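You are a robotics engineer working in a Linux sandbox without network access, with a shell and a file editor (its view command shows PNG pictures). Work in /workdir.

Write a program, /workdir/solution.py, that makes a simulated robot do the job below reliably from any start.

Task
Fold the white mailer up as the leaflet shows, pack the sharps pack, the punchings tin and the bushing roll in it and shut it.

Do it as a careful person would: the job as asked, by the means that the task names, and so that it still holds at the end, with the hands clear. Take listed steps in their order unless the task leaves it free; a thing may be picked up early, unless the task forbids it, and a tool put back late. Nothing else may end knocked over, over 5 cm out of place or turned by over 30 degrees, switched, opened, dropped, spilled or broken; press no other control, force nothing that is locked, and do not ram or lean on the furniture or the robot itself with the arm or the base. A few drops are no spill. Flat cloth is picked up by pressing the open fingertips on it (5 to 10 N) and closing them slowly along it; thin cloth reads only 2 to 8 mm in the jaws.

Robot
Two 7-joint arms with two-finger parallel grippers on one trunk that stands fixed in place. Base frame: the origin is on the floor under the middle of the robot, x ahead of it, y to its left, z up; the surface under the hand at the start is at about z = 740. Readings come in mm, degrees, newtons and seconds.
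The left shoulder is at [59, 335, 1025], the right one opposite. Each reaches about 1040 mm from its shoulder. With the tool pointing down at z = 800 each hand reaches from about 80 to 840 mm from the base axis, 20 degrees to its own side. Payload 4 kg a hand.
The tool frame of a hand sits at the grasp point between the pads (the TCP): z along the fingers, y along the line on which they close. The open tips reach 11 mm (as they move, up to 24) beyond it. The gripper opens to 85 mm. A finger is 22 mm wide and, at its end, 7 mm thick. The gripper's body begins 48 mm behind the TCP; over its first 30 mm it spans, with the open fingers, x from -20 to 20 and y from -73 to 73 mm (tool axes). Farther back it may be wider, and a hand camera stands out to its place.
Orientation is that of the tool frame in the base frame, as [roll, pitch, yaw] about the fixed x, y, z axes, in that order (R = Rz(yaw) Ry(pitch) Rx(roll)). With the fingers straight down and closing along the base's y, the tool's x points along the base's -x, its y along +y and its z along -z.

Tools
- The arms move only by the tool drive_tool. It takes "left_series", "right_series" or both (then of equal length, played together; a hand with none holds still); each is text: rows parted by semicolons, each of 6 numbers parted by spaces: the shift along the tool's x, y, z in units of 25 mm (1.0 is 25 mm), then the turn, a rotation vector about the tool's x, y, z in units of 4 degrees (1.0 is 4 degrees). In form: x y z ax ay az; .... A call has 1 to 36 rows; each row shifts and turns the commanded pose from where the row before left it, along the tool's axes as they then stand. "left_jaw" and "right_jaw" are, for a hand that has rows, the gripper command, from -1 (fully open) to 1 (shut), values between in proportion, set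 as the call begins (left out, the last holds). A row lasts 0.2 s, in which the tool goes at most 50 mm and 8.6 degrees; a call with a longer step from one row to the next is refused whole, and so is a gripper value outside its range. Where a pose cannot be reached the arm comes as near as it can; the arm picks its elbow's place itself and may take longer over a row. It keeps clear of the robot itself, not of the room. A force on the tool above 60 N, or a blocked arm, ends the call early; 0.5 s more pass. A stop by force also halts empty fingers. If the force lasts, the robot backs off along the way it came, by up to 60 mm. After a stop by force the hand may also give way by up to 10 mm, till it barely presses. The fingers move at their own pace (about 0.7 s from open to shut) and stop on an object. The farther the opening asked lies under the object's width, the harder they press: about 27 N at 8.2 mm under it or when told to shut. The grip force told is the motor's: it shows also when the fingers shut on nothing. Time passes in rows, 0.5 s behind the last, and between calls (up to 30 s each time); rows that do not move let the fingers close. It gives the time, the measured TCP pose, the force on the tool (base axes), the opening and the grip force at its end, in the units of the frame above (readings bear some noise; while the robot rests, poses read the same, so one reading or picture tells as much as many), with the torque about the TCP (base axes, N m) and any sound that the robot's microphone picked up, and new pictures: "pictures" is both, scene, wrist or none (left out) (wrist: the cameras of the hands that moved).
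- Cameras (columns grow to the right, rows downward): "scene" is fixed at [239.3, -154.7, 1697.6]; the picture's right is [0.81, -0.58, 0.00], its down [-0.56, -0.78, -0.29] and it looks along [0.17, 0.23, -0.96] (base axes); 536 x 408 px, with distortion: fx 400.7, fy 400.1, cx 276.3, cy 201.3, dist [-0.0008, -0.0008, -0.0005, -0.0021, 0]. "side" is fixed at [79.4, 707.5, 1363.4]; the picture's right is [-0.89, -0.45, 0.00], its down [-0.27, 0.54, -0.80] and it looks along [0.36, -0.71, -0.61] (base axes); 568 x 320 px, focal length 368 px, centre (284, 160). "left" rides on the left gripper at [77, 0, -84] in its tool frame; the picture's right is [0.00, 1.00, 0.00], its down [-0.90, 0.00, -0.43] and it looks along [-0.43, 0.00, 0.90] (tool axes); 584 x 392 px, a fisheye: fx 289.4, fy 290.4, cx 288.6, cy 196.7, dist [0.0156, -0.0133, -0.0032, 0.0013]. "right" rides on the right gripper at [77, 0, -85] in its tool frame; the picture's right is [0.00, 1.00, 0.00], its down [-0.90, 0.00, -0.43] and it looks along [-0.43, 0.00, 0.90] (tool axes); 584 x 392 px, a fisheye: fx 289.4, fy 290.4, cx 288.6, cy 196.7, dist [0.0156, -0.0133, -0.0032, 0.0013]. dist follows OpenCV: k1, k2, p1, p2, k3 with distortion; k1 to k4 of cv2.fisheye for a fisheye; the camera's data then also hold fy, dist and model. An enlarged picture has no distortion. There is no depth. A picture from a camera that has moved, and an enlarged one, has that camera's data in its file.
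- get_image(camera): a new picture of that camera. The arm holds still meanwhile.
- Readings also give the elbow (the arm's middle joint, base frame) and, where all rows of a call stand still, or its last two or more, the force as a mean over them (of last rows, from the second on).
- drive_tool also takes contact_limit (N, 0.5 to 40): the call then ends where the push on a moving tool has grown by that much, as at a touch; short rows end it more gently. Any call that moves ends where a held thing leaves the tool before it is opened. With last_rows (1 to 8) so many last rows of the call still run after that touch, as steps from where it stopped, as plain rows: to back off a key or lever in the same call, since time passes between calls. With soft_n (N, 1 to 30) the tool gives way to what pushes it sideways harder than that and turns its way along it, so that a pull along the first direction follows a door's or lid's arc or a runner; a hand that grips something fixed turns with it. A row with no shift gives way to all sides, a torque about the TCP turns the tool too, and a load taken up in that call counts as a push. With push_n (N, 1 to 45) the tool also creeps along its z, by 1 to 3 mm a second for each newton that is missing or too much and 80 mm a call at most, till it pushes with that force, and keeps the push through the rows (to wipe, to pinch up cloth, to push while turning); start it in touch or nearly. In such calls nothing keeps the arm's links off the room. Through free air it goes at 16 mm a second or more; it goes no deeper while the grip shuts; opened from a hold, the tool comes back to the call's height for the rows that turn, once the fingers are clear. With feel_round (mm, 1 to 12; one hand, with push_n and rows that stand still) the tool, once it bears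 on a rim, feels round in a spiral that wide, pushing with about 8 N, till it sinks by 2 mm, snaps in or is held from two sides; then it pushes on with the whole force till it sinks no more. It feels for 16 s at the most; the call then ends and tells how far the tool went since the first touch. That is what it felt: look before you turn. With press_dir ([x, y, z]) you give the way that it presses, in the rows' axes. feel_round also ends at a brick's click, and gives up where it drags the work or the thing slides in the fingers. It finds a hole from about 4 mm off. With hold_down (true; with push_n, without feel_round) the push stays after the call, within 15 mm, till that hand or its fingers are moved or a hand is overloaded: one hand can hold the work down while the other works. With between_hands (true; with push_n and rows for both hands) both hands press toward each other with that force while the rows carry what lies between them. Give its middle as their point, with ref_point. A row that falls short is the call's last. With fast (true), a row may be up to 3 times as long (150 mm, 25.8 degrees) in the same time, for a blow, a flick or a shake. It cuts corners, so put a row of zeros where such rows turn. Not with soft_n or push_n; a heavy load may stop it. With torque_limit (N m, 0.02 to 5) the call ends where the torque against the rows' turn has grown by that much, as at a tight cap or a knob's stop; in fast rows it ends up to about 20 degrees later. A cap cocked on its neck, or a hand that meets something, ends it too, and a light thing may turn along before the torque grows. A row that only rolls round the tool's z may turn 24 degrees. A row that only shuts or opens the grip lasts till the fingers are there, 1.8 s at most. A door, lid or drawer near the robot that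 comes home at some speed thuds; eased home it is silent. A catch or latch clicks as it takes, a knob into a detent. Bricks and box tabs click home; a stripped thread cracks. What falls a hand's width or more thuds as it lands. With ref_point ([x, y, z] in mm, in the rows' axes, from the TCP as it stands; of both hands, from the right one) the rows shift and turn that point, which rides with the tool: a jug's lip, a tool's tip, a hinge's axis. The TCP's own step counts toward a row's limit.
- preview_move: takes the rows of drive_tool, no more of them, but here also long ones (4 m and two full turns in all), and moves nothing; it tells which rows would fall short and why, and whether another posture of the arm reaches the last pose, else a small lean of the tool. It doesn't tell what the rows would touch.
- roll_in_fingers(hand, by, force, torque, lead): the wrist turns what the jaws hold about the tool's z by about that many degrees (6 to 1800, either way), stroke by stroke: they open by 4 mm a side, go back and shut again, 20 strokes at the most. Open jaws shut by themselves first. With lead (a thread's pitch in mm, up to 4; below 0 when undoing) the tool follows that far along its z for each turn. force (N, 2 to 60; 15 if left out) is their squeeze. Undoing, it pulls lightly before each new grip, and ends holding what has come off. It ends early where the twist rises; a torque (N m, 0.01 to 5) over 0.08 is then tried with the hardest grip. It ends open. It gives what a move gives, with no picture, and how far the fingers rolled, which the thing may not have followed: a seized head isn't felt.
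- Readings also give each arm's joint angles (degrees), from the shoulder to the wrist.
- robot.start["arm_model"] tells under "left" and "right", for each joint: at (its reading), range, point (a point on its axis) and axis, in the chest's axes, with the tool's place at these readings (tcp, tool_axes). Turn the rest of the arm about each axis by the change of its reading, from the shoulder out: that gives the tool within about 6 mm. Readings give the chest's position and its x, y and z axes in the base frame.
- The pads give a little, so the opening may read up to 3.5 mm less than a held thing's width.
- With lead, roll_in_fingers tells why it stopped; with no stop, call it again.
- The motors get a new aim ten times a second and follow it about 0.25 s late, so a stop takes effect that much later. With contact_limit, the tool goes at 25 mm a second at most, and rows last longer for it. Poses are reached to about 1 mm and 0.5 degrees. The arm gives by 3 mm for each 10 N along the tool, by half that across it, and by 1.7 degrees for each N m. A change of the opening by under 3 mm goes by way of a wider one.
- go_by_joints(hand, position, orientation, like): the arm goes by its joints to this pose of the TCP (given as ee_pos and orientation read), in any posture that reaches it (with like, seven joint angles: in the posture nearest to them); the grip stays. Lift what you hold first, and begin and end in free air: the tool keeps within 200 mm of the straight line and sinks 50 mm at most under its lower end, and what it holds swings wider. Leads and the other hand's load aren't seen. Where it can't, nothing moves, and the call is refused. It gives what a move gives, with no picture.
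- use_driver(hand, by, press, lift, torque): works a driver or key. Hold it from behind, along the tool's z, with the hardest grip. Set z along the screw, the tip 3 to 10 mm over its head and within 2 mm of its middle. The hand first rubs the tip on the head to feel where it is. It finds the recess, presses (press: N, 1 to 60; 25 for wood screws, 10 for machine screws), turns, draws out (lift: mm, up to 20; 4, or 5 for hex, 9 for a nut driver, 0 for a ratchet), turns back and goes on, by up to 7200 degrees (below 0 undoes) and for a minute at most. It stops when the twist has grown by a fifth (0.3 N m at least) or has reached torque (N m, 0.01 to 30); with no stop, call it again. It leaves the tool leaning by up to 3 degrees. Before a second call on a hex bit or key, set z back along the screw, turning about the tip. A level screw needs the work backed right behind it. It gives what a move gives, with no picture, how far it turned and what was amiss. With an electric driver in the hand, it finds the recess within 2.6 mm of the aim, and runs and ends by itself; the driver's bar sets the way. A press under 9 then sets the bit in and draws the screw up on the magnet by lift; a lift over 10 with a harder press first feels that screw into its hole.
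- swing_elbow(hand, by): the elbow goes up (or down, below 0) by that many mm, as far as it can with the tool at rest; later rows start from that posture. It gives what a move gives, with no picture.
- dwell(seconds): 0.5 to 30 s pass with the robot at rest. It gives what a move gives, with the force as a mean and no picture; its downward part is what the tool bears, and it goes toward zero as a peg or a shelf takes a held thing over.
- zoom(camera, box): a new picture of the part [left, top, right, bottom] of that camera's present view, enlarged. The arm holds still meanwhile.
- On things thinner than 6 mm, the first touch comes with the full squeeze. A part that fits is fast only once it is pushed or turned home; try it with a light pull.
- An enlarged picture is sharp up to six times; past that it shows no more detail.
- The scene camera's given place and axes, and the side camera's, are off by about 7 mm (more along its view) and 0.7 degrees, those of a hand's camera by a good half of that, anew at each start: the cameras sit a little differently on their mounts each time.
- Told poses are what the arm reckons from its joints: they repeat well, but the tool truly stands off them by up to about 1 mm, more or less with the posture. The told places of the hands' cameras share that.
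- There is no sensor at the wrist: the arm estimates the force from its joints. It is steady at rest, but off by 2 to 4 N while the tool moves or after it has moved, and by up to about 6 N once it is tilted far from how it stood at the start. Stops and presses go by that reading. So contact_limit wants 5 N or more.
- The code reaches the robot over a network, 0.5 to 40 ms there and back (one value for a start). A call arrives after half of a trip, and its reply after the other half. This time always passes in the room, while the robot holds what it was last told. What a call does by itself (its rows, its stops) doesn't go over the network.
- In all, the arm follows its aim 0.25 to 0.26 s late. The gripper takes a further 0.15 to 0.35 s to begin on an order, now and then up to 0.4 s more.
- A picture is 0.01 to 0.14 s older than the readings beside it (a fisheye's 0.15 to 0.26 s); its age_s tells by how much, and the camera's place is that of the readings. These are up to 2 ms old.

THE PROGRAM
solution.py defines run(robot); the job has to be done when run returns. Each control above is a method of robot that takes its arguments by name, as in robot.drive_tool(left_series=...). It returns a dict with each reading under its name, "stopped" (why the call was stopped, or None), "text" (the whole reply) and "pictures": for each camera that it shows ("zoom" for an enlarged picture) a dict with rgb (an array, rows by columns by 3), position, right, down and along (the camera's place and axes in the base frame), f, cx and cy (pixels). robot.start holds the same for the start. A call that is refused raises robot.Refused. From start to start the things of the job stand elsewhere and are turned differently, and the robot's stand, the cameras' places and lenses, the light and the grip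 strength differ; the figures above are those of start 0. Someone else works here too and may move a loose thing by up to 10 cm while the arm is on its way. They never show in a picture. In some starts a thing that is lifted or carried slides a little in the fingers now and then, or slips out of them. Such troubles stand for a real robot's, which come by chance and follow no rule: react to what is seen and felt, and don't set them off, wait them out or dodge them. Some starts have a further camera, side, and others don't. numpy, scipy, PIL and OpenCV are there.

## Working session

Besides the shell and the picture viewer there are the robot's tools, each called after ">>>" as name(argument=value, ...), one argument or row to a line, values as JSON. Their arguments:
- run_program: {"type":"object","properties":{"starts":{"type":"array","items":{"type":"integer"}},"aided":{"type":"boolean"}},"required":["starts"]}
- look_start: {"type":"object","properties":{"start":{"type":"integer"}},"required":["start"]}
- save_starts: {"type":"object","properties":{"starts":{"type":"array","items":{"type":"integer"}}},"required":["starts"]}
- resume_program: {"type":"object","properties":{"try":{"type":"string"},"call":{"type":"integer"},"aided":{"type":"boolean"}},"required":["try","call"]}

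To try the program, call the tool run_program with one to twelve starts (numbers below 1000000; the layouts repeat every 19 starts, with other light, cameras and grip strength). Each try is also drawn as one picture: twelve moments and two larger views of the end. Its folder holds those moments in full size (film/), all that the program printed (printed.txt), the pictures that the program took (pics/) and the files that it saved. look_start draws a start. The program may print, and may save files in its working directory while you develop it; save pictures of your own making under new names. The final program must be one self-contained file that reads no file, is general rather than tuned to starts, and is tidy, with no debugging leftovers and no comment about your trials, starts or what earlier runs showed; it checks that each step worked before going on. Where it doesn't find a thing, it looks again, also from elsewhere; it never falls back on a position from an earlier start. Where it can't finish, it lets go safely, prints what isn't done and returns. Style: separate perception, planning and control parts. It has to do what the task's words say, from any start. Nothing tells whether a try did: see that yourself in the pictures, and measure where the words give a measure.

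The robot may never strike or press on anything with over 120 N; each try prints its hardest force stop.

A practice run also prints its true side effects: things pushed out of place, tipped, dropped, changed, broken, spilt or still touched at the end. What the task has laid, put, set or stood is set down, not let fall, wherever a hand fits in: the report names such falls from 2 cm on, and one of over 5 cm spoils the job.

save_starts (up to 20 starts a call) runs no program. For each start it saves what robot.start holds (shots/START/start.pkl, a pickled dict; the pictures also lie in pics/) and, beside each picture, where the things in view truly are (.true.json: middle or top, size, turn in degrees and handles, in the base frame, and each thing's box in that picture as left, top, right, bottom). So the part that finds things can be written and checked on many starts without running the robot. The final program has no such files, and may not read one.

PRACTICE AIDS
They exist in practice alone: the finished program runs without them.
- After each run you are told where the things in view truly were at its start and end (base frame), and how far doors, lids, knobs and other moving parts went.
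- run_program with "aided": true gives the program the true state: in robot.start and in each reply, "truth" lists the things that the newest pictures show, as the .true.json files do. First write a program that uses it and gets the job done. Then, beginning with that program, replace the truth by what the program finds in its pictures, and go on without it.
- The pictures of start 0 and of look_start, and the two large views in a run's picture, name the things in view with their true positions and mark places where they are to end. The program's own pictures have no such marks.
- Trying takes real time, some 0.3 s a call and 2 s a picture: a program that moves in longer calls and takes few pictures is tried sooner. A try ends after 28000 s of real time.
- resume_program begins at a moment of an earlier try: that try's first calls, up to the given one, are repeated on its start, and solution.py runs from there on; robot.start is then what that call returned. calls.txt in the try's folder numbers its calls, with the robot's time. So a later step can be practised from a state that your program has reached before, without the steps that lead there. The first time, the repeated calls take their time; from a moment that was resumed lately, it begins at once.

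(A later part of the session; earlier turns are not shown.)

View /workdir/dev/v.png

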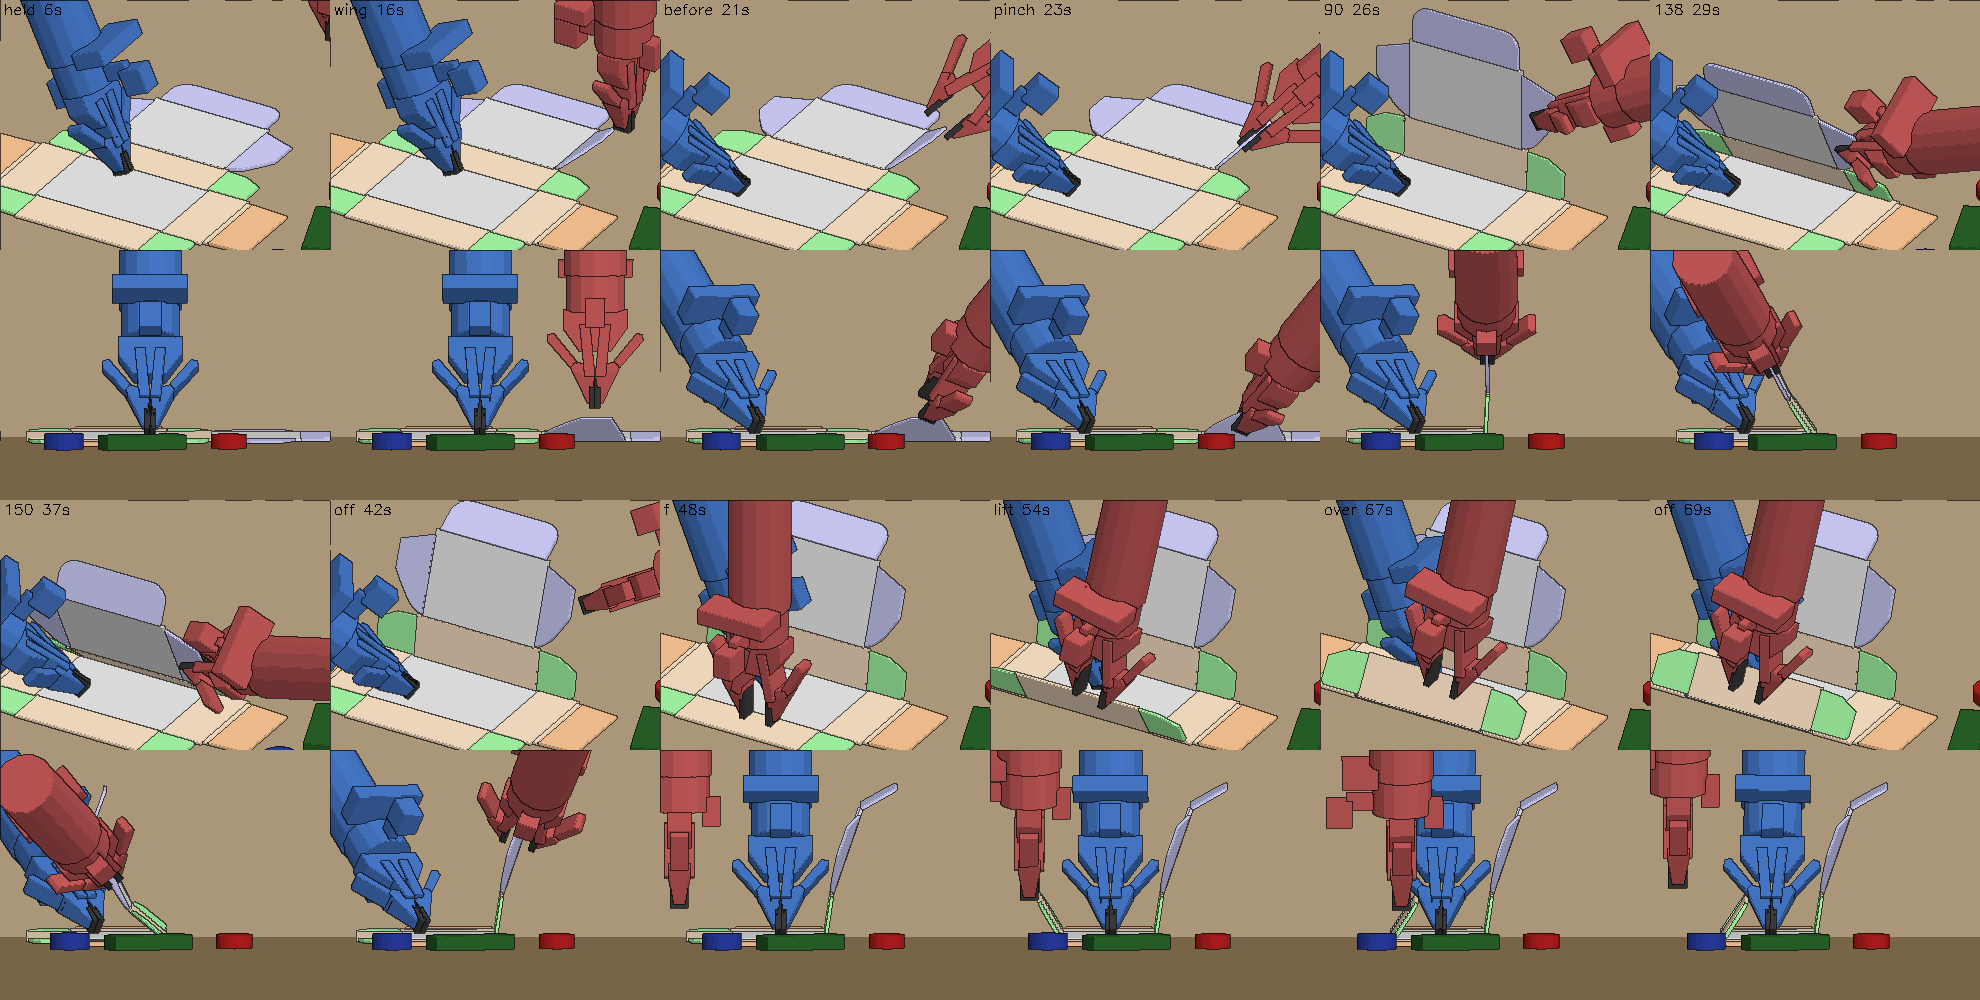

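```bash
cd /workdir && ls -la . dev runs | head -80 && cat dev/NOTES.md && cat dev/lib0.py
```

```text
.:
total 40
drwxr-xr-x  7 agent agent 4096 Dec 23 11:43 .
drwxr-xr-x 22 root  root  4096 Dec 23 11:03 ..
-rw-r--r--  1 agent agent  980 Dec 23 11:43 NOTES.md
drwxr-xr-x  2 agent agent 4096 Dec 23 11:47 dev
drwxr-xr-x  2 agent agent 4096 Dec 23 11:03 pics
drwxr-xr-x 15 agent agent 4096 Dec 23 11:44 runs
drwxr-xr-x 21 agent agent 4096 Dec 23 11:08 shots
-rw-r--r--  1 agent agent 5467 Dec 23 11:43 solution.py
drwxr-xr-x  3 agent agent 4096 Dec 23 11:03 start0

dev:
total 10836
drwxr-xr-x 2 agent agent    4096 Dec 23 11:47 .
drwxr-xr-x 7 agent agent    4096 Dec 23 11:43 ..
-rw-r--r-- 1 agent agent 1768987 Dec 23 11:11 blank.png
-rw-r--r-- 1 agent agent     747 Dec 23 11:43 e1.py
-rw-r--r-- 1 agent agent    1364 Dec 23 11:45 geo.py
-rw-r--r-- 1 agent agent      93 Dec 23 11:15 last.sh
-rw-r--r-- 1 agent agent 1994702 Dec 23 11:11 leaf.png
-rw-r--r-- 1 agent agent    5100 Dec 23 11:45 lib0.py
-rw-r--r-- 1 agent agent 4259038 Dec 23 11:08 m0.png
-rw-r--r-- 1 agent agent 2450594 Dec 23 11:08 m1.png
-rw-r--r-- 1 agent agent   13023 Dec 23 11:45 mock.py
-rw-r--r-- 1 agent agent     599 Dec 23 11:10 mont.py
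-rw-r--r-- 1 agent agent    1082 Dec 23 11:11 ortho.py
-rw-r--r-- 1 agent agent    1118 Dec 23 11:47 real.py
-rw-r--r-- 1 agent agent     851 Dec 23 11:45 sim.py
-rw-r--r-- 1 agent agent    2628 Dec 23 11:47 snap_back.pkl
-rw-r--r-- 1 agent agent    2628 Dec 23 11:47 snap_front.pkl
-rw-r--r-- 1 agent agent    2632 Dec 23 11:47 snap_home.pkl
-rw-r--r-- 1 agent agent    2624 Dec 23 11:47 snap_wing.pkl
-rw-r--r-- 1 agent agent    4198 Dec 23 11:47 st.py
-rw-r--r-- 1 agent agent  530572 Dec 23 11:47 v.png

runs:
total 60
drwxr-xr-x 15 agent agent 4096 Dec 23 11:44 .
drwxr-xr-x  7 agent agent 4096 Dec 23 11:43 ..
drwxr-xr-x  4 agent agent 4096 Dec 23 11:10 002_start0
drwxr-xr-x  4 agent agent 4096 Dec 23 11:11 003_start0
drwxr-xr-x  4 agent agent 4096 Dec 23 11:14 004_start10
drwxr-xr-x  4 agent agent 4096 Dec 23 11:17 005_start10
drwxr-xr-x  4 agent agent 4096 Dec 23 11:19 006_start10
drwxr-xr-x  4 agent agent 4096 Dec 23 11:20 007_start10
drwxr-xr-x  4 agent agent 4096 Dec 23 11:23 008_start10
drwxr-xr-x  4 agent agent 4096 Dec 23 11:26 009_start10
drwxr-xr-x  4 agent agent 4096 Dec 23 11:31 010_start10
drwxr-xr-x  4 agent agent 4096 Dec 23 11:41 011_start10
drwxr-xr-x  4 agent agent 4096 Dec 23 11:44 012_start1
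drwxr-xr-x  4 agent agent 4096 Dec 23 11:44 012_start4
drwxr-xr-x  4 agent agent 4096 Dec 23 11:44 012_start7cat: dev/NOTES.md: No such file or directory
```

```bash
cd /workdir && cat dev/geo.py dev/st.py dev/sim.py dev/real.py dev/last.sh
```

```text
import numpy as np
def _sym(half): return half + [(-x, y) for x, y in half[::-1]]
def _ysym(half): return half + [(x, -y) for x, y in half[::-1]]
PAN = {  # name: parent, hinge point, axis, outline
 'floor': (None, (0,0), (1,0), _sym([(93.2,-59),(93.2,59)])),
 'front wall': ('floor', (0,-59), (-1,0), _sym([(90,-116.8),(90,-59)])),
 'back wall': ('floor', (0,59), (1,0), _sym([(90,59),(90,117)])),
 'lid': ('back wall', (0,117), (1,0), _sym([(82.2,117),(82.2,231.7)])),
 'tuck flap': ('lid', (0,231.7), (1,0), _sym([(77,231.7),(77,261),(75.3,269.3),(70.6,276.4),(63.5,281.1),(55,282.8)])),
}
for n, s in (('right', 1), ('left', -1)):
    m = lambda P, t=1: [(s*x, t*y) for x, y in P]
    ear = [(90,62.4),(140.3,62.4),(144,66),(144,99.1),(119,112.6),(90,114.7)]
    PAN[n+' front ear'] = ('front wall', (s*90,0), (0,-s), m(ear,-1))
    PAN[n+' back ear'] = ('back wall', (s*90,0), (0,-s), m(ear))
    PAN[n+' lid wing'] = ('lid', (s*82.2,0), (0,-s), m([(82.2,119.6),(89,120.8),(97.5,125.1),(106,133.1),(116.5,147.1),(130,167.9),(130,207.1),(82.2,224.3)]))
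    PAN[n+' outer wall'] = ('floor', (s*93.2,0), (0,-s), m(_ysym([(93.2,59),(96.7,60.4),(151.2,60.4)])))
    PAN[n+' wall top'] = (n+' outer wall', (s*151.2,0), (0,-s), m(_ysym([(151.2,56.1),(158.1,56)])))
    PAN[n+' inner wall'] = (n+' wall top', (s*158.1,0), (0,-s), m(_ysym([(158.1,56),(212.4,52.9)])))
def cs(a): return np.cos(np.radians(a)), np.sin(np.radians(a))
def U(az): return V(*cs(az), 0)
def lean(phi, toward, az):
    """camera toward az, wrist leaning phi degrees toward azimuth `toward`"""
    return rv(phi*U(toward+90)) @ cam(az)
def low(R):
    """tool point of the lowest part of the closed tips"""
    z = R[2]; return V(-11*np.clip(z[0]*20,-1,1), -7*np.clip(z[1]*20,-1,1), 24)
def hold(b, h, x, y, R, depth=14):
    b.move(**{h:[b.W([x,y,70],R,low(R)), b.W([x,y,8],R,low(R))], h+'_jaw':1})
    b.move(**{h:b.W([x,y,3-depth],R,low(R))}, step=6); b.show('hold',[h])
def edge_lift(b, h, hinge, out, L, top, R, ref, pre=9):
    u = U(out); P = lambda r,z: b.W(V(*hinge,0)+u*r+V(0,0,z), R, ref)
    b.move(**{h:[P(L+7,60),P(L+7,8)], h+'_jaw':1})
    b.move(**{h:[P(L+7,0),P(L-pre,0)]}, step=5); b.show('push',[h])
    b.move(**{h:[P((L-pre)*cs(a)[0],(L-pre/4)*cs(a)[1]) for a in range(4,top+1,4)]}); b.show('lifted',[h])
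    b.move(**{h:[P(L+5,L*cs(top)[1])]}, step=15)
def about(pt, R, pose):
    pt = np.array(pt, float); return pt + R@(pose[0]-pt), R@pose[1]
def home(b):
    if type(b.r).__name__ != 'Mock':
        for h, s in (('left',1),('right',-1)):
            p, R = V(b.O[0], b.O[1]+s*190, 950), Rz(-90)@cam(90-90*s)
            b.last = b.r.go_by_joints(hand=h, position=list(p), orientation=list(Rot.from_matrix(R).as_euler('xyz', degrees=True)), like=[-10,30,-40,85,18,72,55]); b.sync(h); log(b.last[h+'_joint angles'])
def wing(b):
    hold(b,'left',-30,40,lean(25,180,0))
    b.state('held',('right',)); b.frame()
    edge_lift(b,'right',(82.2,188),0,47.8,76,cam(180),V(11,0,24),pre=8); b.state('wing',('right',))
def wing_pose(w, back=0, lid=0, off=0, beta=30):
    u = U(beta); R = np.column_stack([U(beta+90), V(0,0,-1), -u])
    P = (V(100,165,1.4)+u*off, R)
    P = about((82.2,0,1.4), Ry(-w), P); P = about((0,117,1.4), Rx(lid), P)
    return about((0,59,1.4), Rx(back), P)
def back(b):
    b.frame(); W=b.W
    RL=lean(25,180,0); b.move(left=W([-30,40,30],RL),right=W([170,200,70],cam(180)))
    RL=lean(50,210,30); b.move(left=W([-45,-30,10],RL,low(RL)),right=W(*wing_pose(48,off=45)),right_jaw=0.25)
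    b.move(left=W([-47,-31,-12],RL,low(RL)),step=8); b.show('hold'); b.state('before',('right',)); b.frame()
    b.move(right=W(*wing_pose(48,off=4)),step=15); b.show('in',['right'])
    b.move(right=[b.cmd['right']]*3,right_jaw=1); b.show('pinch',['right']); b.state('pinch',p=(80,170,30),r=120)
    K=lambda t: W(*wing_pose(np.interp(t,[0,20,90],[48,45,0]),t,np.interp(t,[90,138],[0,-20]),4))
    b.move(right=[K(t) for t in range(6,91,6)]); b.show('90'); b.state('90',('side','right'),p=(30,50,80))
    b.move(right=[K(t) for t in range(96,139,6)]); b.show('138'); b.state('138',('side','right'),p=(30,50,80))
    b.move(right=[K(t) for t in (144,150)]); b.r.dwell(seconds=8); b.show('150'); b.state('150',('side','right'),p=(30,50,80))
    b.move(right=[W(*wing_pose(0,t,-10,4)) for t in range(138,80,-8)])
    b.move(right=[b.cmd['right']]*2,right_jaw=0.25); b.move(right=W(*wing_pose(0,82,-10,60))); b.state('off',('side','right'),p=(30,50,80))
def front(b):
    b.frame(); W=b.W
    RL=lean(50,210,30); b.move(left=W([-45,-30,30],RL,low(RL)), right=W([220,20,170],lean(30,0,180)))
    RL=lean(22,180,0); b.move(left=W([-25,3,8],RL,low(RL)),right=[W([200,-130,120],cam(225)),W([40,-126,40],cam(-90))]); b.move(left=W([-28,3,-11],RL,low(RL)),step=6); b.show('hold'); b.state('f',('right',)); b.frame()
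    RR=lean(12,0,-90); E=V(-11,0,24); X=30
    P=lambda y,z,R=RR: W([X,y,z],R,E)
    b.move(right=[P(-124,8)]); b.move(right=[P(-124,1.4),P(-106,1.4)],step=5); b.show('push')
    b.move(right=[P(-59-47*cs(a)[0],1.4+55*cs(a)[1]) for a in range(4,65,4)]); b.show('lift'); b.state('lift',('right',)); b.frame()
    b.move(right=[P(-120,50),P(-120,14)],step=15)
    Q=lambda a,r=47: P(-59-r*cs(a)[0]-1.4*cs(a)[1],1.4+r*cs(a)[1]-1.4*cs(a)[0])
    b.move(right=[P(-59-53*cs(a)[0],58*cs(a)[1]-11) for a in range(27,91,9)]+[Q(a) for a in range(99,145,9)]); b.r.dwell(seconds=8); b.show('over'); b.state('over',('side','right'))
    b.move(right=[Q(a) for a in (120,100,80,70)]+[P(-100,70)]); b.state('off',('side','right'))
STAGES=['home','wing','back','front']
# usage: sim.py stage1 stage2 ... ; loads the snapshot saved after the stage before stage1
import sys,os,pickle,time; os.chdir('/workdir/dev'); sys.path.insert(0,'.')
from mock import Mock
g={}; exec(open('lib0.py').read().replace("LOG = open('log.txt', 'w')","import sys; LOG=sys.stdout")+open('st.py').read(),g)
args=[a for a in sys.argv[1:] if '=' not in a]; opt={a.split('=')[0]:eval(a.split('=')[1]) for a in sys.argv[1:] if '=' in a}
r=Mock(**{k:opt.pop(k) for k in ('mu_f','mu_c','mu_t','kk') if k in opt}); r.__dict__.update(opt); S=g['STAGES']; i=S.index(args[0])
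if i: r.load(pickle.load(open(f'snap_{S[i-1]}.pkl','rb')))
b=g['Bot'](r); b.cmd=dict(r.cmd); b.frame(); t=time.time()
try:
    for a in args: g[a](b); pickle.dump(r.save(),open(f'snap_{a}.pkl','wb'))
finally:
    if r.frames: r.sheet('v.png')
print('took',round(time.time()-t))
# usage: real.py [from=RUNDIR] stage...   builds solution.py
import sys,pickle,glob
a=sys.argv[1:]; src=open('/workdir/dev/lib0.py').read()+open('/workdir/dev/st.py').read(); fn=None
if a[0].startswith('from='):
    d,st=a.pop(0)[5:].split(':'); fn=glob.glob(f'/workdir/runs/{d}*/{st}.pkl')[0]; print('resume',fn.split('/')[3],'call',pickle.load(open(fn,'rb'))['n'])
src+=f'''
class Count:
    def __init__(s, r): s._r=r; s.n=0; s.start=r.start; s.Refused=r.Refused
    def __getattr__(s, k):
        def f(**kw): s.n+=1; return getattr(s._r,k)(**kw)
        return f
def run(robot):
    c=Count(robot); b=Bot(c)
    if {fn!r}:
        z=pickle.load(open({fn!r},'rb')); c.n=z['n']; b.cmd=z['cmd']; b.T=z['T']; b.cams=z['cams']; b.last=z['last']
    else: b.cams=dict(robot.start['pictures'])
    b.frame()
    for st in {a!r}:
        globals()[st](b); log('==',st,c.n,'t',b.last['time_s'],[np.round(b.last[h+'_joint angles']).astype(int).tolist() for h in ('left','right')])
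        pickle.dump(dict(n=c.n,cmd=b.cmd,T=b.T,cams=b.cams,last=b.last),open(st+'.pkl','wb'))
'''
open('/workdir/solution.py','w').write(src)
R=$(ls -d /workdir/runs/* | tail -1); echo $R; cat $R/log.txt; cat $R/printed.txt | tail -20
```

```bash
cd /workdir && cat dev/mock.py
```

```text
"""Local stand-in: my own MuJoCo model of the blank and two floating grippers (no arms)."""
import numpy as np, mujoco, cv2, copy, pickle
from scipy.spatial.transform import Rotation as Rot
from scipy.spatial import ConvexHull
from geo import PAN
T=1.4
def prism(P,lo,hi,ax):
    return np.array([np.insert(np.array(p,float),ax,h) for p in P for h in (lo,hi)])
def box(x0,x1,y0,y1,z0,z1): return prism([(x0,y0),(x1,y0),(x1,y1),(x0,y1)],z0,z1,2)
def cyl(r,z0,z1,n=14): return prism([(r*np.cos(a),r*np.sin(a)) for a in np.arange(n)*2*np.pi/n],z0,z1,2)
def drop(w): return 57.2-np.sqrt(57.5**2-(w/2-5.7)**2)
LEN={'front wall':180,'back wall':180,'lid':164,'tuck flap':154,'ear':52,'wing':105,'outer wall':118,'wall top':112,'inner wall':112}
def f(v): return ' '.join('%.6g'%x for x in np.ravel(v))
class Refused(Exception): pass
class Mock:
    Refused=Refused
    def __init__(s,pos=(420,100),yaw=-90,mu_f=0.9,mu_c=0.4,mu_t=0.36,kk=1.8e-3,items=((450,-180,20),(350,-170,0),(560,-150,0))):
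        s.shapes=[]; A=[]
        def G(body,v,col,extra,isbox=False):
            n='g%d'%len(s.shapes); s.shapes.append((body,v,col))
            if isbox: return f'<geom name="{n}" type="box" pos="{f((v.max(0)+v.min(0))/2e3)}" size="{f((v.max(0)-v.min(0))/2e3)}" {extra}/>'
            A.append(f'<mesh name="{n}" vertex="{f(v/1e3)}"/>'); return f'<geom name="{n}" type="mesh" mesh="{n}" {extra}/>'
        def panel(n):
            par,h,ax,P=PAN[n]
            if par is None: x=f'<body name="{n}" pos="{pos[0]/1e3} {pos[1]/1e3} 0.7414" euler="0 0 {yaw}"><freejoint/>'
            else:
                k=kk*[v for q,v in LEN.items() if n.endswith(q)][0]
                x=f'<body name="{n}"><joint name="{n}" pos="{h[0]/1e3} {h[1]/1e3} 0" axis="{ax[0]} {ax[1]} 0" stiffness="{k}" damping="{k*0.03}" armature="2e-5"/>'
            col=(235,235,235) if 'wall' not in n else (200,230,255)
            if 'ear' in n: col=(170,255,170)
            if 'inner' in n: col=(150,200,255)
            if 'wing' in n or 'tuck' in n: col=(255,210,210)
            x+=G(n,prism(P,-T,T,2),col,f'density="170" friction="{mu_c}" contype="1" conaffinity="1"',len(P)==4 and 'inner' not in n)
            return x+''.join(panel(c) for c in PAN if PAN[c][0]==n)+'</body>'
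        X=panel('floor')
        for h,ct in (('left',2),('right',4)):
            e=f'mass="0.01" friction="{mu_f}" priority="1" contype="{ct}" conaffinity="{7-ct}"'; col=(90,90,200) if h=='right' else (200,120,70)
            X+=f'<body name="{h}" gravcomp="1" pos="0.5 {0.21 if h=="left" else -0.21} 1.02" quat="0 0 1 0"><freejoint/><inertial pos="0 0 0" mass="1" diaginertia=".01 .01 .01"/>'
            for v in (cyl(37,-145,-99),prism([(-40,-99),(40,-99),(40,-76),(20,-48),(-20,-48),(-40,-76)],-15,15,0),cyl(40,-340,-145),box(30,75,-47,47,-160,-140),box(63,95,-13,13,-115,-82),box(-52,-30,-12,12,-116,-81),box(35,70,-5,5,-123,-103)): X+=G(h,v,col,e)
            for sg in (1,-1):
                b=f'{h}{sg}'; M=np.array([1,sg,1])
                X+=f'<body name="{b}" gravcomp="1"><joint name="{b}y" type="slide" axis="0 {sg} 0" armature="1" damping="100" range="0 0.043"/><joint name="{b}z" type="slide" axis="0 0 -1" armature="1"/>'
                X+=G(b,box(-11,11,0,7,-13.5,24)*M,(60,60,60),e,True)
                X+=G(b,np.vstack([prism([(7,18),(10,18),(12,10)],-7,7,0),prism([(2,-14),(2,-26),(26,-33),(31,-27),(29,-22)],-13.5,13.5,0)])*M,col,e)+'</body>'
                X+=f'<body name="{b}k" gravcomp="1"><joint name="{b}k" pos="0 {sg*.0132} -0.0775" axis="{-sg} 0 0" armature="0.003"/>'+G(b+'k',prism([(7,-82),(19,-82),(13.5,-16),(1.5,-16)],-18,18,0)*M,col,e)+'</body>'
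                X+=f'<body name="{b}c" gravcomp="1"><joint name="{b}cy" type="slide" axis="0 {sg} 0" armature=".3"/><joint name="{b}cz" type="slide" axis="0 0 -1" armature=".3"/><joint name="{b}c" pos="0 {sg*.0255} -0.0268" axis="{-sg} 0 0" armature="0.003"/>'+G(b+'c',prism([(27,-21),(20,-28),(53,-69),(60,-67),(61,-61)],-11,11,0)*M,col,e)+'</body>'
            X+='</body>'
        E=''
        w=np.linspace(0,85,20); pz=f(np.r_[np.polyfit(w/2e3,drop(w)/1e3,3)[::-1],0])
        for h in ('left','right'):
            E+=f'<joint joint1="{h}-1y" joint2="{h}1y"/>'
            for sg in (1,-1):
                b=f'{h}{sg}'
                E+=f'<joint joint1="{b}z" joint2="{b}y" polycoef="{pz}"/><joint joint1="{b}cz" joint2="{b}y" polycoef="{pz}"/><joint joint1="{b}cy" joint2="{b}y"/><joint joint1="{b}k" joint2="{b}y" polycoef="0 18.3 0 0 0"/><joint joint1="{b}c" joint2="{b}y" polycoef="0 13 0 0 0"/>'
        for n,sg in (('right',1),('left',-1)): E+=f'<connect name="{n}" site1="{n}tab" site2="{n}slot" active="false"/>'
        for n,sg in (('right',1),('left',-1)):
            X=X.replace(f'<body name="{n} inner wall">',f'<body name="{n} inner wall"><site name="{n}tab" pos="{sg*.2155} 0 0"/>').replace('<freejoint/>',f'<freejoint/><site name="{n}slot" pos="{sg*.0863} 0 0.0006"/>',1)
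        for (n,v,col),p in zip((('sharps pack',box(-52,52,-19,19,-8.5,8.5),(40,100,40)),('punchings tin',cyl(24,-9,9,24),(160,60,40)),('bushing roll',cyl(22,-8,8,24),(30,30,180))),items):
            X+=f'<body name="{n}" pos="{p[0]/1e3} {p[1]/1e3} 0.749" euler="0 0 {p[2]}"><freejoint/>'+G(n,v,col,'mass="0.03" friction="0.5"',n[0]=='s')+'</body>'
        s.m=m=mujoco.MjModel.from_xml_string(f'<mujoco><option timestep="0.001" integrator="implicitfast" cone="elliptic" impratio="10" noslip_iterations="2"/><default><geom solref="0.003 1" solimp="0.98 0.999 0.0005"/><equality solref="0.004 1" solimp="0.98 0.999 0.0005"/></default><asset>{"".join(A)}</asset><worldbody><geom name="table" type="plane" size="2 2 .1" pos="0 0 .74" friction="{mu_t}" priority="2"/>{X}</worldbody><equality>{E}</equality></mujoco>')
        s.d=d=mujoco.MjData(m); s.names=[n for n in PAN if n!='floor']; s.q=np.array([m.joint(n).qposadr[0] for n in s.names])
        s.cmd={h:s.pose(h) for h in ('left','right')}; s.jaw={h:85. for h in s.cmd}; s.aim={h:0. for h in s.cmd}; s.F={h:np.zeros(3) for h in s.cmd}; s.frames=[]; s.sounds=[]; s.touch={}; s.film=None
        s.faces=[]
        for b,v,col in s.shapes:
            H=ConvexHull(v); s.faces.append((m.body(b).id,v,H.simplices,H.equations[:,:3],np.array(col)))
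        s.play({h:[s.cmd[h]]*2 for h in s.cmd},1.0); s.start=s.reply()
    def save(s): return (np.r_[s.d.qpos],np.r_[s.d.qvel],np.r_[s.m.qpos_spring],np.r_[s.d.eq_active],copy.deepcopy((s.cmd,s.jaw,s.aim)),s.d.time)
    def load(s,z):
        s.d.qpos[:],s.d.qvel[:],s.m.qpos_spring[:],s.d.eq_active[:]=z[:4]; s.cmd,s.jaw,s.aim=copy.deepcopy(z[4]); s.d.time=z[5]; mujoco.mj_forward(s.m,s.d); s.start=s.reply()
    def pose(s,h): b=s.d.body(h); return b.xpos*1e3,b.xmat.reshape(3,3).copy()
    def play(s,path,dt,limit=None):
        m,d=s.m,s.d; n=len(path['left'])-1; K=int(round(dt/0.004)); e=np.zeros(3); F0={h:s.F[h].copy() for h in path}
        I={h:(m.body(h).id,m.body(h).dofadr[0],m.joint(h+'1y').qposadr[0],m.joint(h+'1y').dofadr[0]) for h in path}
        for i in range(n):
            seg={}
            for h,P in path.items():
                (p0,R0),(p1,R1)=P[i],P[i+1]; w=Rot.from_matrix(R0.T@R1).as_rotvec(); t=(np.arange(K)+1)/K
                seg[h]=((p0+t[:,None]*(p1-p0))/1e3,(Rot.from_matrix(R0)*Rot.from_rotvec(t[:,None]*w)).as_quat(scalar_first=True),(p1-p0)/1e3/dt,w/dt)
            for k in range(K):
                for h,(P,Q,v,w) in seg.items():
                    b,a,jq,jd=I[h]; R=d.xmat[b].reshape(3,3); x=P[k]-d.xpos[b]; z=R[:,2]
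                    F=1300*x+1700*(x@z)*z; s.F[h]=-F
                    mujoco.mju_subQuat(e,Q[k],d.xquat[b])
                    d.qfrc_applied[a:a+3]=F+90*(v-d.qvel[a:a+3]); d.qfrc_applied[a+3:a+6]=50*e+1.0*(w-d.qvel[a+3:a+6])
                    s.aim[h]+=min(.5,max(-.5,s.jaw[h]-s.aim[h])); d.qfrc_applied[jd]=min(54,max(-54,12*(s.aim[h]-2e3*d.qpos[jq])))
                mujoco.mj_step(m,d,4)
                if k%5==0:
                    th=np.degrees(d.qpos[s.q]); r=np.degrees(m.qpos_spring[s.q])
                    r=np.maximum(r,np.where(th>13,.55*(th-13),-99)); g=.64*(th-8.5); r=np.where((g>r)&(th>13),r+(g-r)*0.02/4,r)
                    r=np.minimum(r,th+s.back)
                    m.qpos_spring[s.q]=np.radians(r)
                    for h in path:
                        q=m.equality(h).id
                        if not d.eq_active[q] and np.linalg.norm(d.site(h+'tab').xpos-d.site(h+'slot').xpos)<.002: d.eq_active[q]=1; s.sounds.append('click')
                    for c in d.contact:
                        n1,n2=sorted(m.body(m.geom_bodyid[g]).name for g in c.geom)
                        for u,v,g in ((n1,n2,0),(n2,n1,1)):
                            if u.startswith(('left','right')) and ' ' not in u and not u.endswith('1') or (u.endswith('1') and not any(m.geom_type[g]==6 and m.body(m.geom_bodyid[g]).name==u for g in c.geom)): s.touch[u+'/'+v]=1
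                for h in path:
                    if np.linalg.norm(s.F[h])>60 or (limit and np.any(seg[h][2]) and np.linalg.norm(s.F[h]-F0[h])>limit):
                        s.cmd={h:(seg[h][0][k]*1e3,Rot.from_quat(seg[h][1][k],scalar_first=True).as_matrix()) for h in path}; return 'force' if not limit else 'contact'
            if s.film and (i+1)%s.film==0: s.snap('')
        s.cmd={h:P[-1] for h,P in path.items()}
    back=15
    def angles(s): return dict(zip(s.names,np.degrees(s.d.qpos[s.q])))
    def reply(s,stopped=None):
        r={'stopped':stopped,'time_s':s.d.time,'pictures':{},'text':'\n'.join(['time_s']+(['sound: click'] if s.sounds else [])+(['body touch '+', '.join(s.touch)] if s.touch else []))}; s.sounds=[]; s.touch={}
        for h in s.cmd:
            p,R=s.pose(h); r[h+'_ee_pos']=p; r[h+'_orientation']=Rot.from_matrix(R).as_euler('xyz',degrees=True); r[h+'_contact_force']=s.F[h].copy(); r[h+'_width']=2e3*s.d.joint(h+'1y').qpos[0]; r[h+'_joint angles']=[0]*7
        tr=[{'name':'white mailer '+n,'now':a} for n,a in s.angles().items()]
        for n in ('floor','sharps pack','punchings tin','bushing roll'):
            p,R=s.pose(n); tr.append({'name':n.replace('floor','white mailer'),'centre':p.round(1).tolist(),'yaw':round(float(np.degrees(np.arctan2(R[1,0],R[0,0]))),1),'tilt':round(float(np.degrees(np.arccos(min(1,R[2,2])))))})
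        r['truth']=tr; return r
    def drive_tool(s,contact_limit=None,pictures=None,**kw):
        path={}
        for h in s.cmd:
            if h+'_series' in kw:
                P=[s.cmd[h]]
                for row in kw[h+'_series'].split(';'):
                    v=np.array(row.split(),float); p,R=P[-1]; P.append((p+R@v[:3]*25,R@Rot.from_rotvec(v[3:]*4,degrees=True).as_matrix()))
                path[h]=P; n=len(P)
                if h+'_jaw' in kw: s.jaw[h]=42.5*(1-kw[h+'_jaw']) if kw[h+'_jaw']<1 else -5
        for h in s.cmd: path.setdefault(h,[s.cmd[h]]*n)
        st=s.play(path,0.2,contact_limit); fl,s.film=s.film,None
        if st=='force': s.cmd={h:s.pose(h) if np.linalg.norm(s.F[h])>59 else s.cmd[h] for h in s.cmd}
        s.play({h:[s.cmd[h]]*2 for h in s.cmd},0.5); s.film=fl; return s.reply(st)
    def dwell(s,seconds): s.play({h:[s.cmd[h]]*2 for h in s.cmd},seconds); return s.reply()
    views=((-60,30),(0,3),(-90,3)); centre=(30,20,60); span=420
    def snap(s,tag):
        p,R=s.pose('floor'); yaw=np.arctan2(R[1,0],R[0,0]); M=Rot.from_rotvec([0,0,yaw]).as_matrix(); C=np.r_[p[:2],740]+M@s.centre; W,H=330,250; k=W/s.span; row=[]
        for az,el in s.views:
            a,e=np.radians([az,el]); n=M@[np.cos(a)*np.cos(e),np.sin(a)*np.cos(e),np.sin(e)]; u=M@[-np.sin(a),np.cos(a),0]; B=np.array([u,-np.cross(n,u),n])
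            im=np.full((H,W,3),(120,150,170),np.uint8); Z=np.full((H,W),-1e9); ID=np.zeros((H,W),np.int32)
            if el<10: im[int(H/2+k*s.centre[2]):]=(70,100,120)
            for j,(b,v,tri,nr,col) in enumerate(s.faces):
                R=s.d.xmat[b].reshape(3,3); q=((v@R.T+s.d.xpos[b]*1e3-C)@B.T)*k+[W/2,H/2,0]; N=nr@R.T@B.T
                for t,nn in zip(tri,N):
                    if nn[2]<0.02: continue
                    P=q[t]; x0,y0=np.maximum(P.min(0)[:2].astype(int),0); x1,y1=np.minimum(P.max(0)[:2].astype(int)+2,[W,H])
                    if x1<=x0 or y1<=y0: continue
                    mk=np.zeros((y1-y0,x1-x0),np.uint8); cv2.fillConvexPoly(mk,((P[:,:2]-[x0,y0])*16).astype(np.int32),1,shift=4)
                    yy,xx=np.nonzero(mk); yy+=y0; xx+=x0; z=np.clip(P[0,2]-(nn[0]*(xx-P[0,0])+nn[1]*(yy-P[0,1]))/nn[2],P[:,2].min(),P[:,2].max()); o=z>Z[yy,xx]
                    Z[yy[o],xx[o]]=z[o]; ID[yy[o],xx[o]]=j+1; im[yy[o],xx[o]]=col*(.55+.45*max(0,nn@[.3,-.5,.81]))
            im[(ID!=np.roll(ID,1,0))|(ID!=np.roll(ID,1,1))]//=3; row.append(im)
        cv2.putText(row[0],'%s %.0fs'%(tag,s.d.time),(3,14),0,.5,(0,0,0),1); s.frames.append(np.vstack(row))
    def sheet(s,fn,nc=6):
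        F=list(s.frames); nc=min(nc,len(F))
        while len(F)%nc: F.append(F[0]*0)
        cv2.imwrite(fn,np.vstack([np.hstack(F[i:i+nc]) for i in range(0,len(F),nc)]))
```

```bash
cd /workdir; cat dev/lib0.py; cat dev/ortho.py dev/mont.py
```

```text
import numpy as np, cv2, json, pickle
from scipy.spatial.transform import Rotation as Rot
np.set_printoptions(precision=1, suppress=True, linewidth=200)
def rpy(a): return Rot.from_euler('xyz', a, degrees=True).as_matrix()
def rv(v): return Rot.from_rotvec(np.radians(v)).as_matrix()
def rlog(R): return np.degrees(Rot.from_matrix(R).as_rotvec())
def Rx(a): return rv([a,0,0])
def Ry(a): return rv([0,a,0])
def Rz(a): return rv([0,0,a])
def V(*a): return np.array(a, float)
DOWN = rpy([180, 0, 180])
LOG = open('log.txt', 'w')
def log(*a): print(*a, file=LOG, flush=True)
def cam(az):
    """tool down, camera (tool x) toward azimuth az"""
    return Rz(az) @ np.diag([1., -1, -1])
TIP = V(0, 0, 24)
SH = {'front wall':'F','back wall':'B','lid':'lid','tuck flap':'tuck','left front ear':'LFe','left back ear':'LBe','right front ear':'RFe','right back ear':'RBe',
 'left outer wall':'Lo','left wall top':'Lt','left inner wall':'Li','right outer wall':'Ro','right wall top':'Rt','right inner wall':'Ri','left lid wing':'Lw','right lid wing':'Rw'}
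class Bot:
    def __init__(s, robot):
        s.r = robot; s.last = robot.start; s.T = {}; s.n = 0
        s.cmd = {h: s.pose(h) for h in ('left', 'right')}
        s.note(s.last); s.O = np.zeros(3); s.M = np.eye(3)
    def note(s, r):
        for t in r.get('truth', []): s.T[t['name']] = t
    def frame(s):
        m = s.T['white mailer']; s.O = V(m['centre'][0], m['centre'][1], 740); s.M = Rz(m['yaw'])
    def pose(s, h):
        return np.array(s.last[h+'_ee_pos'], float), rpy(s.last[h+'_orientation'])
    def W(s, p, R, ref=TIP):
        R = s.M @ R
        return s.O + s.M @ np.array(p, float) - R @ ref, R
    def tip(s, h, ref=TIP):
        p, R = s.pose(h); return s.M.T @ (p + R @ ref - s.O)
    def sync(s, h): s.cmd[h] = s.pose(h)
    def move(s, step=40, turn=8, **kw):
        goals = {h: kw.pop(h) for h in ('left', 'right') if h in kw}
        goals = {h: [s.cmd[h]] + (g if isinstance(g, list) else [g]) for h, g in goals.items()}
        K = max(len(g) for g in goals.values()); path = {h: [s.cmd[h]] for h in goals}
        for g in goals.values(): g += [g[-1]] * (K - len(g))
        for k in range(1, K):
            n = max(max(1, int(np.ceil(np.linalg.norm(g[k][0]-g[k-1][0])/step)), int(np.ceil(np.linalg.norm(rlog(g[k-1][1].T@g[k][1]))/turn))) for g in goals.values())
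            for h, g in goals.items():
                (p0, R0), (p, R) = g[k-1], g[k]; w = rlog(R0.T@R)
                path[h] += [(p0 + (p-p0)*i/n, R0@rv(w*i/n)) for i in range(1, n+1)]
        N = len(next(iter(path.values()))) - 1
        for a in range(0, N, 36):
            e = min(N, a+36); k2 = dict(kw)
            if e < N: k2.pop('pictures', None)
            for h, P in path.items():
                k2[h+'_series'] = ';'.join(' '.join('%.5f' % x for x in [*(P[i][1].T@(P[i+1][0]-P[i][0])/25), *(rlog(P[i][1].T@P[i+1][1])/4)]) for i in range(a, e))
                s.cmd[h] = P[e]
            s.last = s.r.drive_tool(**k2); s.note(s.last); s.n += 1
            extra = [l for l in s.last['text'].split('\n') if not l.startswith(('time_s','left_','right_','chest','left joints','right joints'))]
            if extra or s.last['stopped']: log('   !!', s.last['stopped'], extra)
            if s.last['stopped']:
                for h in path: s.sync(h)
                break
        return s.last
    def show(s, tag='', hands=('left','right')):
        log(s.n, tag, *['%s %s F%s w%.1f' % (h[0], s.tip(h), s.M.T@s.last[h+'_contact_force'], s.last[h+'_width']) for h in hands])
    def zoom(s, camera, p=(0,30,30), r=200):
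        c = s.cams[camera]; d = s.O + s.M@np.array(p,float) - c['position']; z = d@c['along']
        x, y, k = c['cx']+c['f']*(d@c['right'])/z, c['cy']+c['f']*(d@c['down'])/z, c['f']*r/z
        H, W = c['rgb'].shape[:2]; s.n += 1
        return s.r.zoom(camera=camera, box=[int(max(0,x-k)), int(max(0,y-k*H/W)), int(min(W,x+k)), int(min(H,y+k*H/W))])
    def state(s, tag='', cams=('side',), p=(0,30,30), r=200):
        if type(s.r).__name__ == 'Mock':
            s.r.snap(tag); z = s.r.reply(); s.note(z); m = s.T['white mailer']
            log(s.n, '#', tag, 't%.0f' % z['time_s'], m['centre'], m['yaw'], m['tilt'], ' '.join('%s=%.0f' % (v, s.T['white mailer '+k]['now']) for k, v in SH.items() if abs(s.T['white mailer '+k]['now'])>1.5)); return
        if not hasattr(s, 'cams'):
            s.cams = dict(s.r.start.get('pictures') or {})
            for c in ('scene','side'):
                if c not in s.cams: s.cams[c] = s.r.get_image(camera=c)['pictures'][c]; s.n += 1
        T = {}
        for c in cams:
            if c in ('left','right'): z = s.r.get_image(camera=c); s.n += 1
            else: z = s.zoom(c, p, r)
            s.note(z); T.update({t['name']: t for t in z.get('truth', [])})
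        m = T.get('white mailer', {})
        log(s.n, '#', tag, 't%.0f' % z['time_s'] if 'time_s' in z else '', m.get('centre'), m.get('yaw'), m.get('tilt'), ' '.join('%s=%.0f' % (v, T['white mailer '+k]['now']) for k, v in SH.items() if 'white mailer '+k in T and abs(T['white mailer '+k]['now'])>1.5))
import pickle,numpy as np,cv2
out,T=pickle.load(open('runs/003_start0/z.pkl','rb'))
def proj(c,P):
    d=P-c['position']; x=d@c['right']; y=d@c['down']; z=d@c['along']
    return c['cx']+c['f']*x/z, c['cy']+c['f']*y/z
def ortho(cams,O,U,V,w,h):
    u,v=np.meshgrid(np.arange(w),np.arange(h)); P=O+u[...,None]*U+v[...,None]*V
    acc=np.zeros((h,w,3)); wt=np.zeros((h,w))+1e-9
    for c in cams:
        x,y=proj(c,P); H,W=c['rgb'].shape[:2]
        m=np.clip(np.minimum(np.minimum(x,W-1-x),np.minimum(y,H-1-y)),0,None)**2
        acc+=cv2.remap(c['rgb'],x.astype('f'),y.astype('f'),cv2.INTER_LINEAR)*m[...,None]; wt+=m
    return (acc/wt[...,None]).astype(np.uint8)[:,:,::-1].copy()
a=np.radians(-102.8); X=np.array([np.cos(a),np.sin(a),0]); Y=np.array([-np.sin(a),np.cos(a),0])
s=3.0
O=np.array([350,154,743.])-200*X+320*Y
im=ortho(out[:9],O,X/s,-Y/s,int(400*s),int(450*s))
cv2.imwrite('dev/blank.png',im)
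im=ortho(out[9:18],np.array([850,380,1020.]),np.array([0,-1,0])/3,np.array([-0.5,0,-0.866])/3,1500,1150)
cv2.imwrite('dev/leaf.png',im)
print(out[0]['f'],out[0]['rgb'].shape)
import sys,cv2,numpy as np
# usage: mont.py out ncols height files...
out,nc,h=sys.argv[1],int(sys.argv[2]),int(sys.argv[3])
ims=[]
for f in sys.argv[4:]:
    im=cv2.imread(f); s=h/im.shape[0]
    im=cv2.resize(im,None,fx=s,fy=s,interpolation=cv2.INTER_AREA if s<1 else cv2.INTER_CUBIC)[:h]
    cv2.putText(im,f.split('/')[-1][:-4],(3,14),0,0.5,(0,0,255),1); ims.append(im)
w=max(i.shape[1] for i in ims)
ims=[np.pad(i,((0,h-i.shape[0]),(0,w-i.shape[1]),(0,0))) for i in ims]
while len(ims)%nc: ims.append(ims[0]*0)
cv2.imwrite(out,np.vstack([np.hstack(ims[i:i+nc]) for i in range(0,len(ims),nc)]))
```

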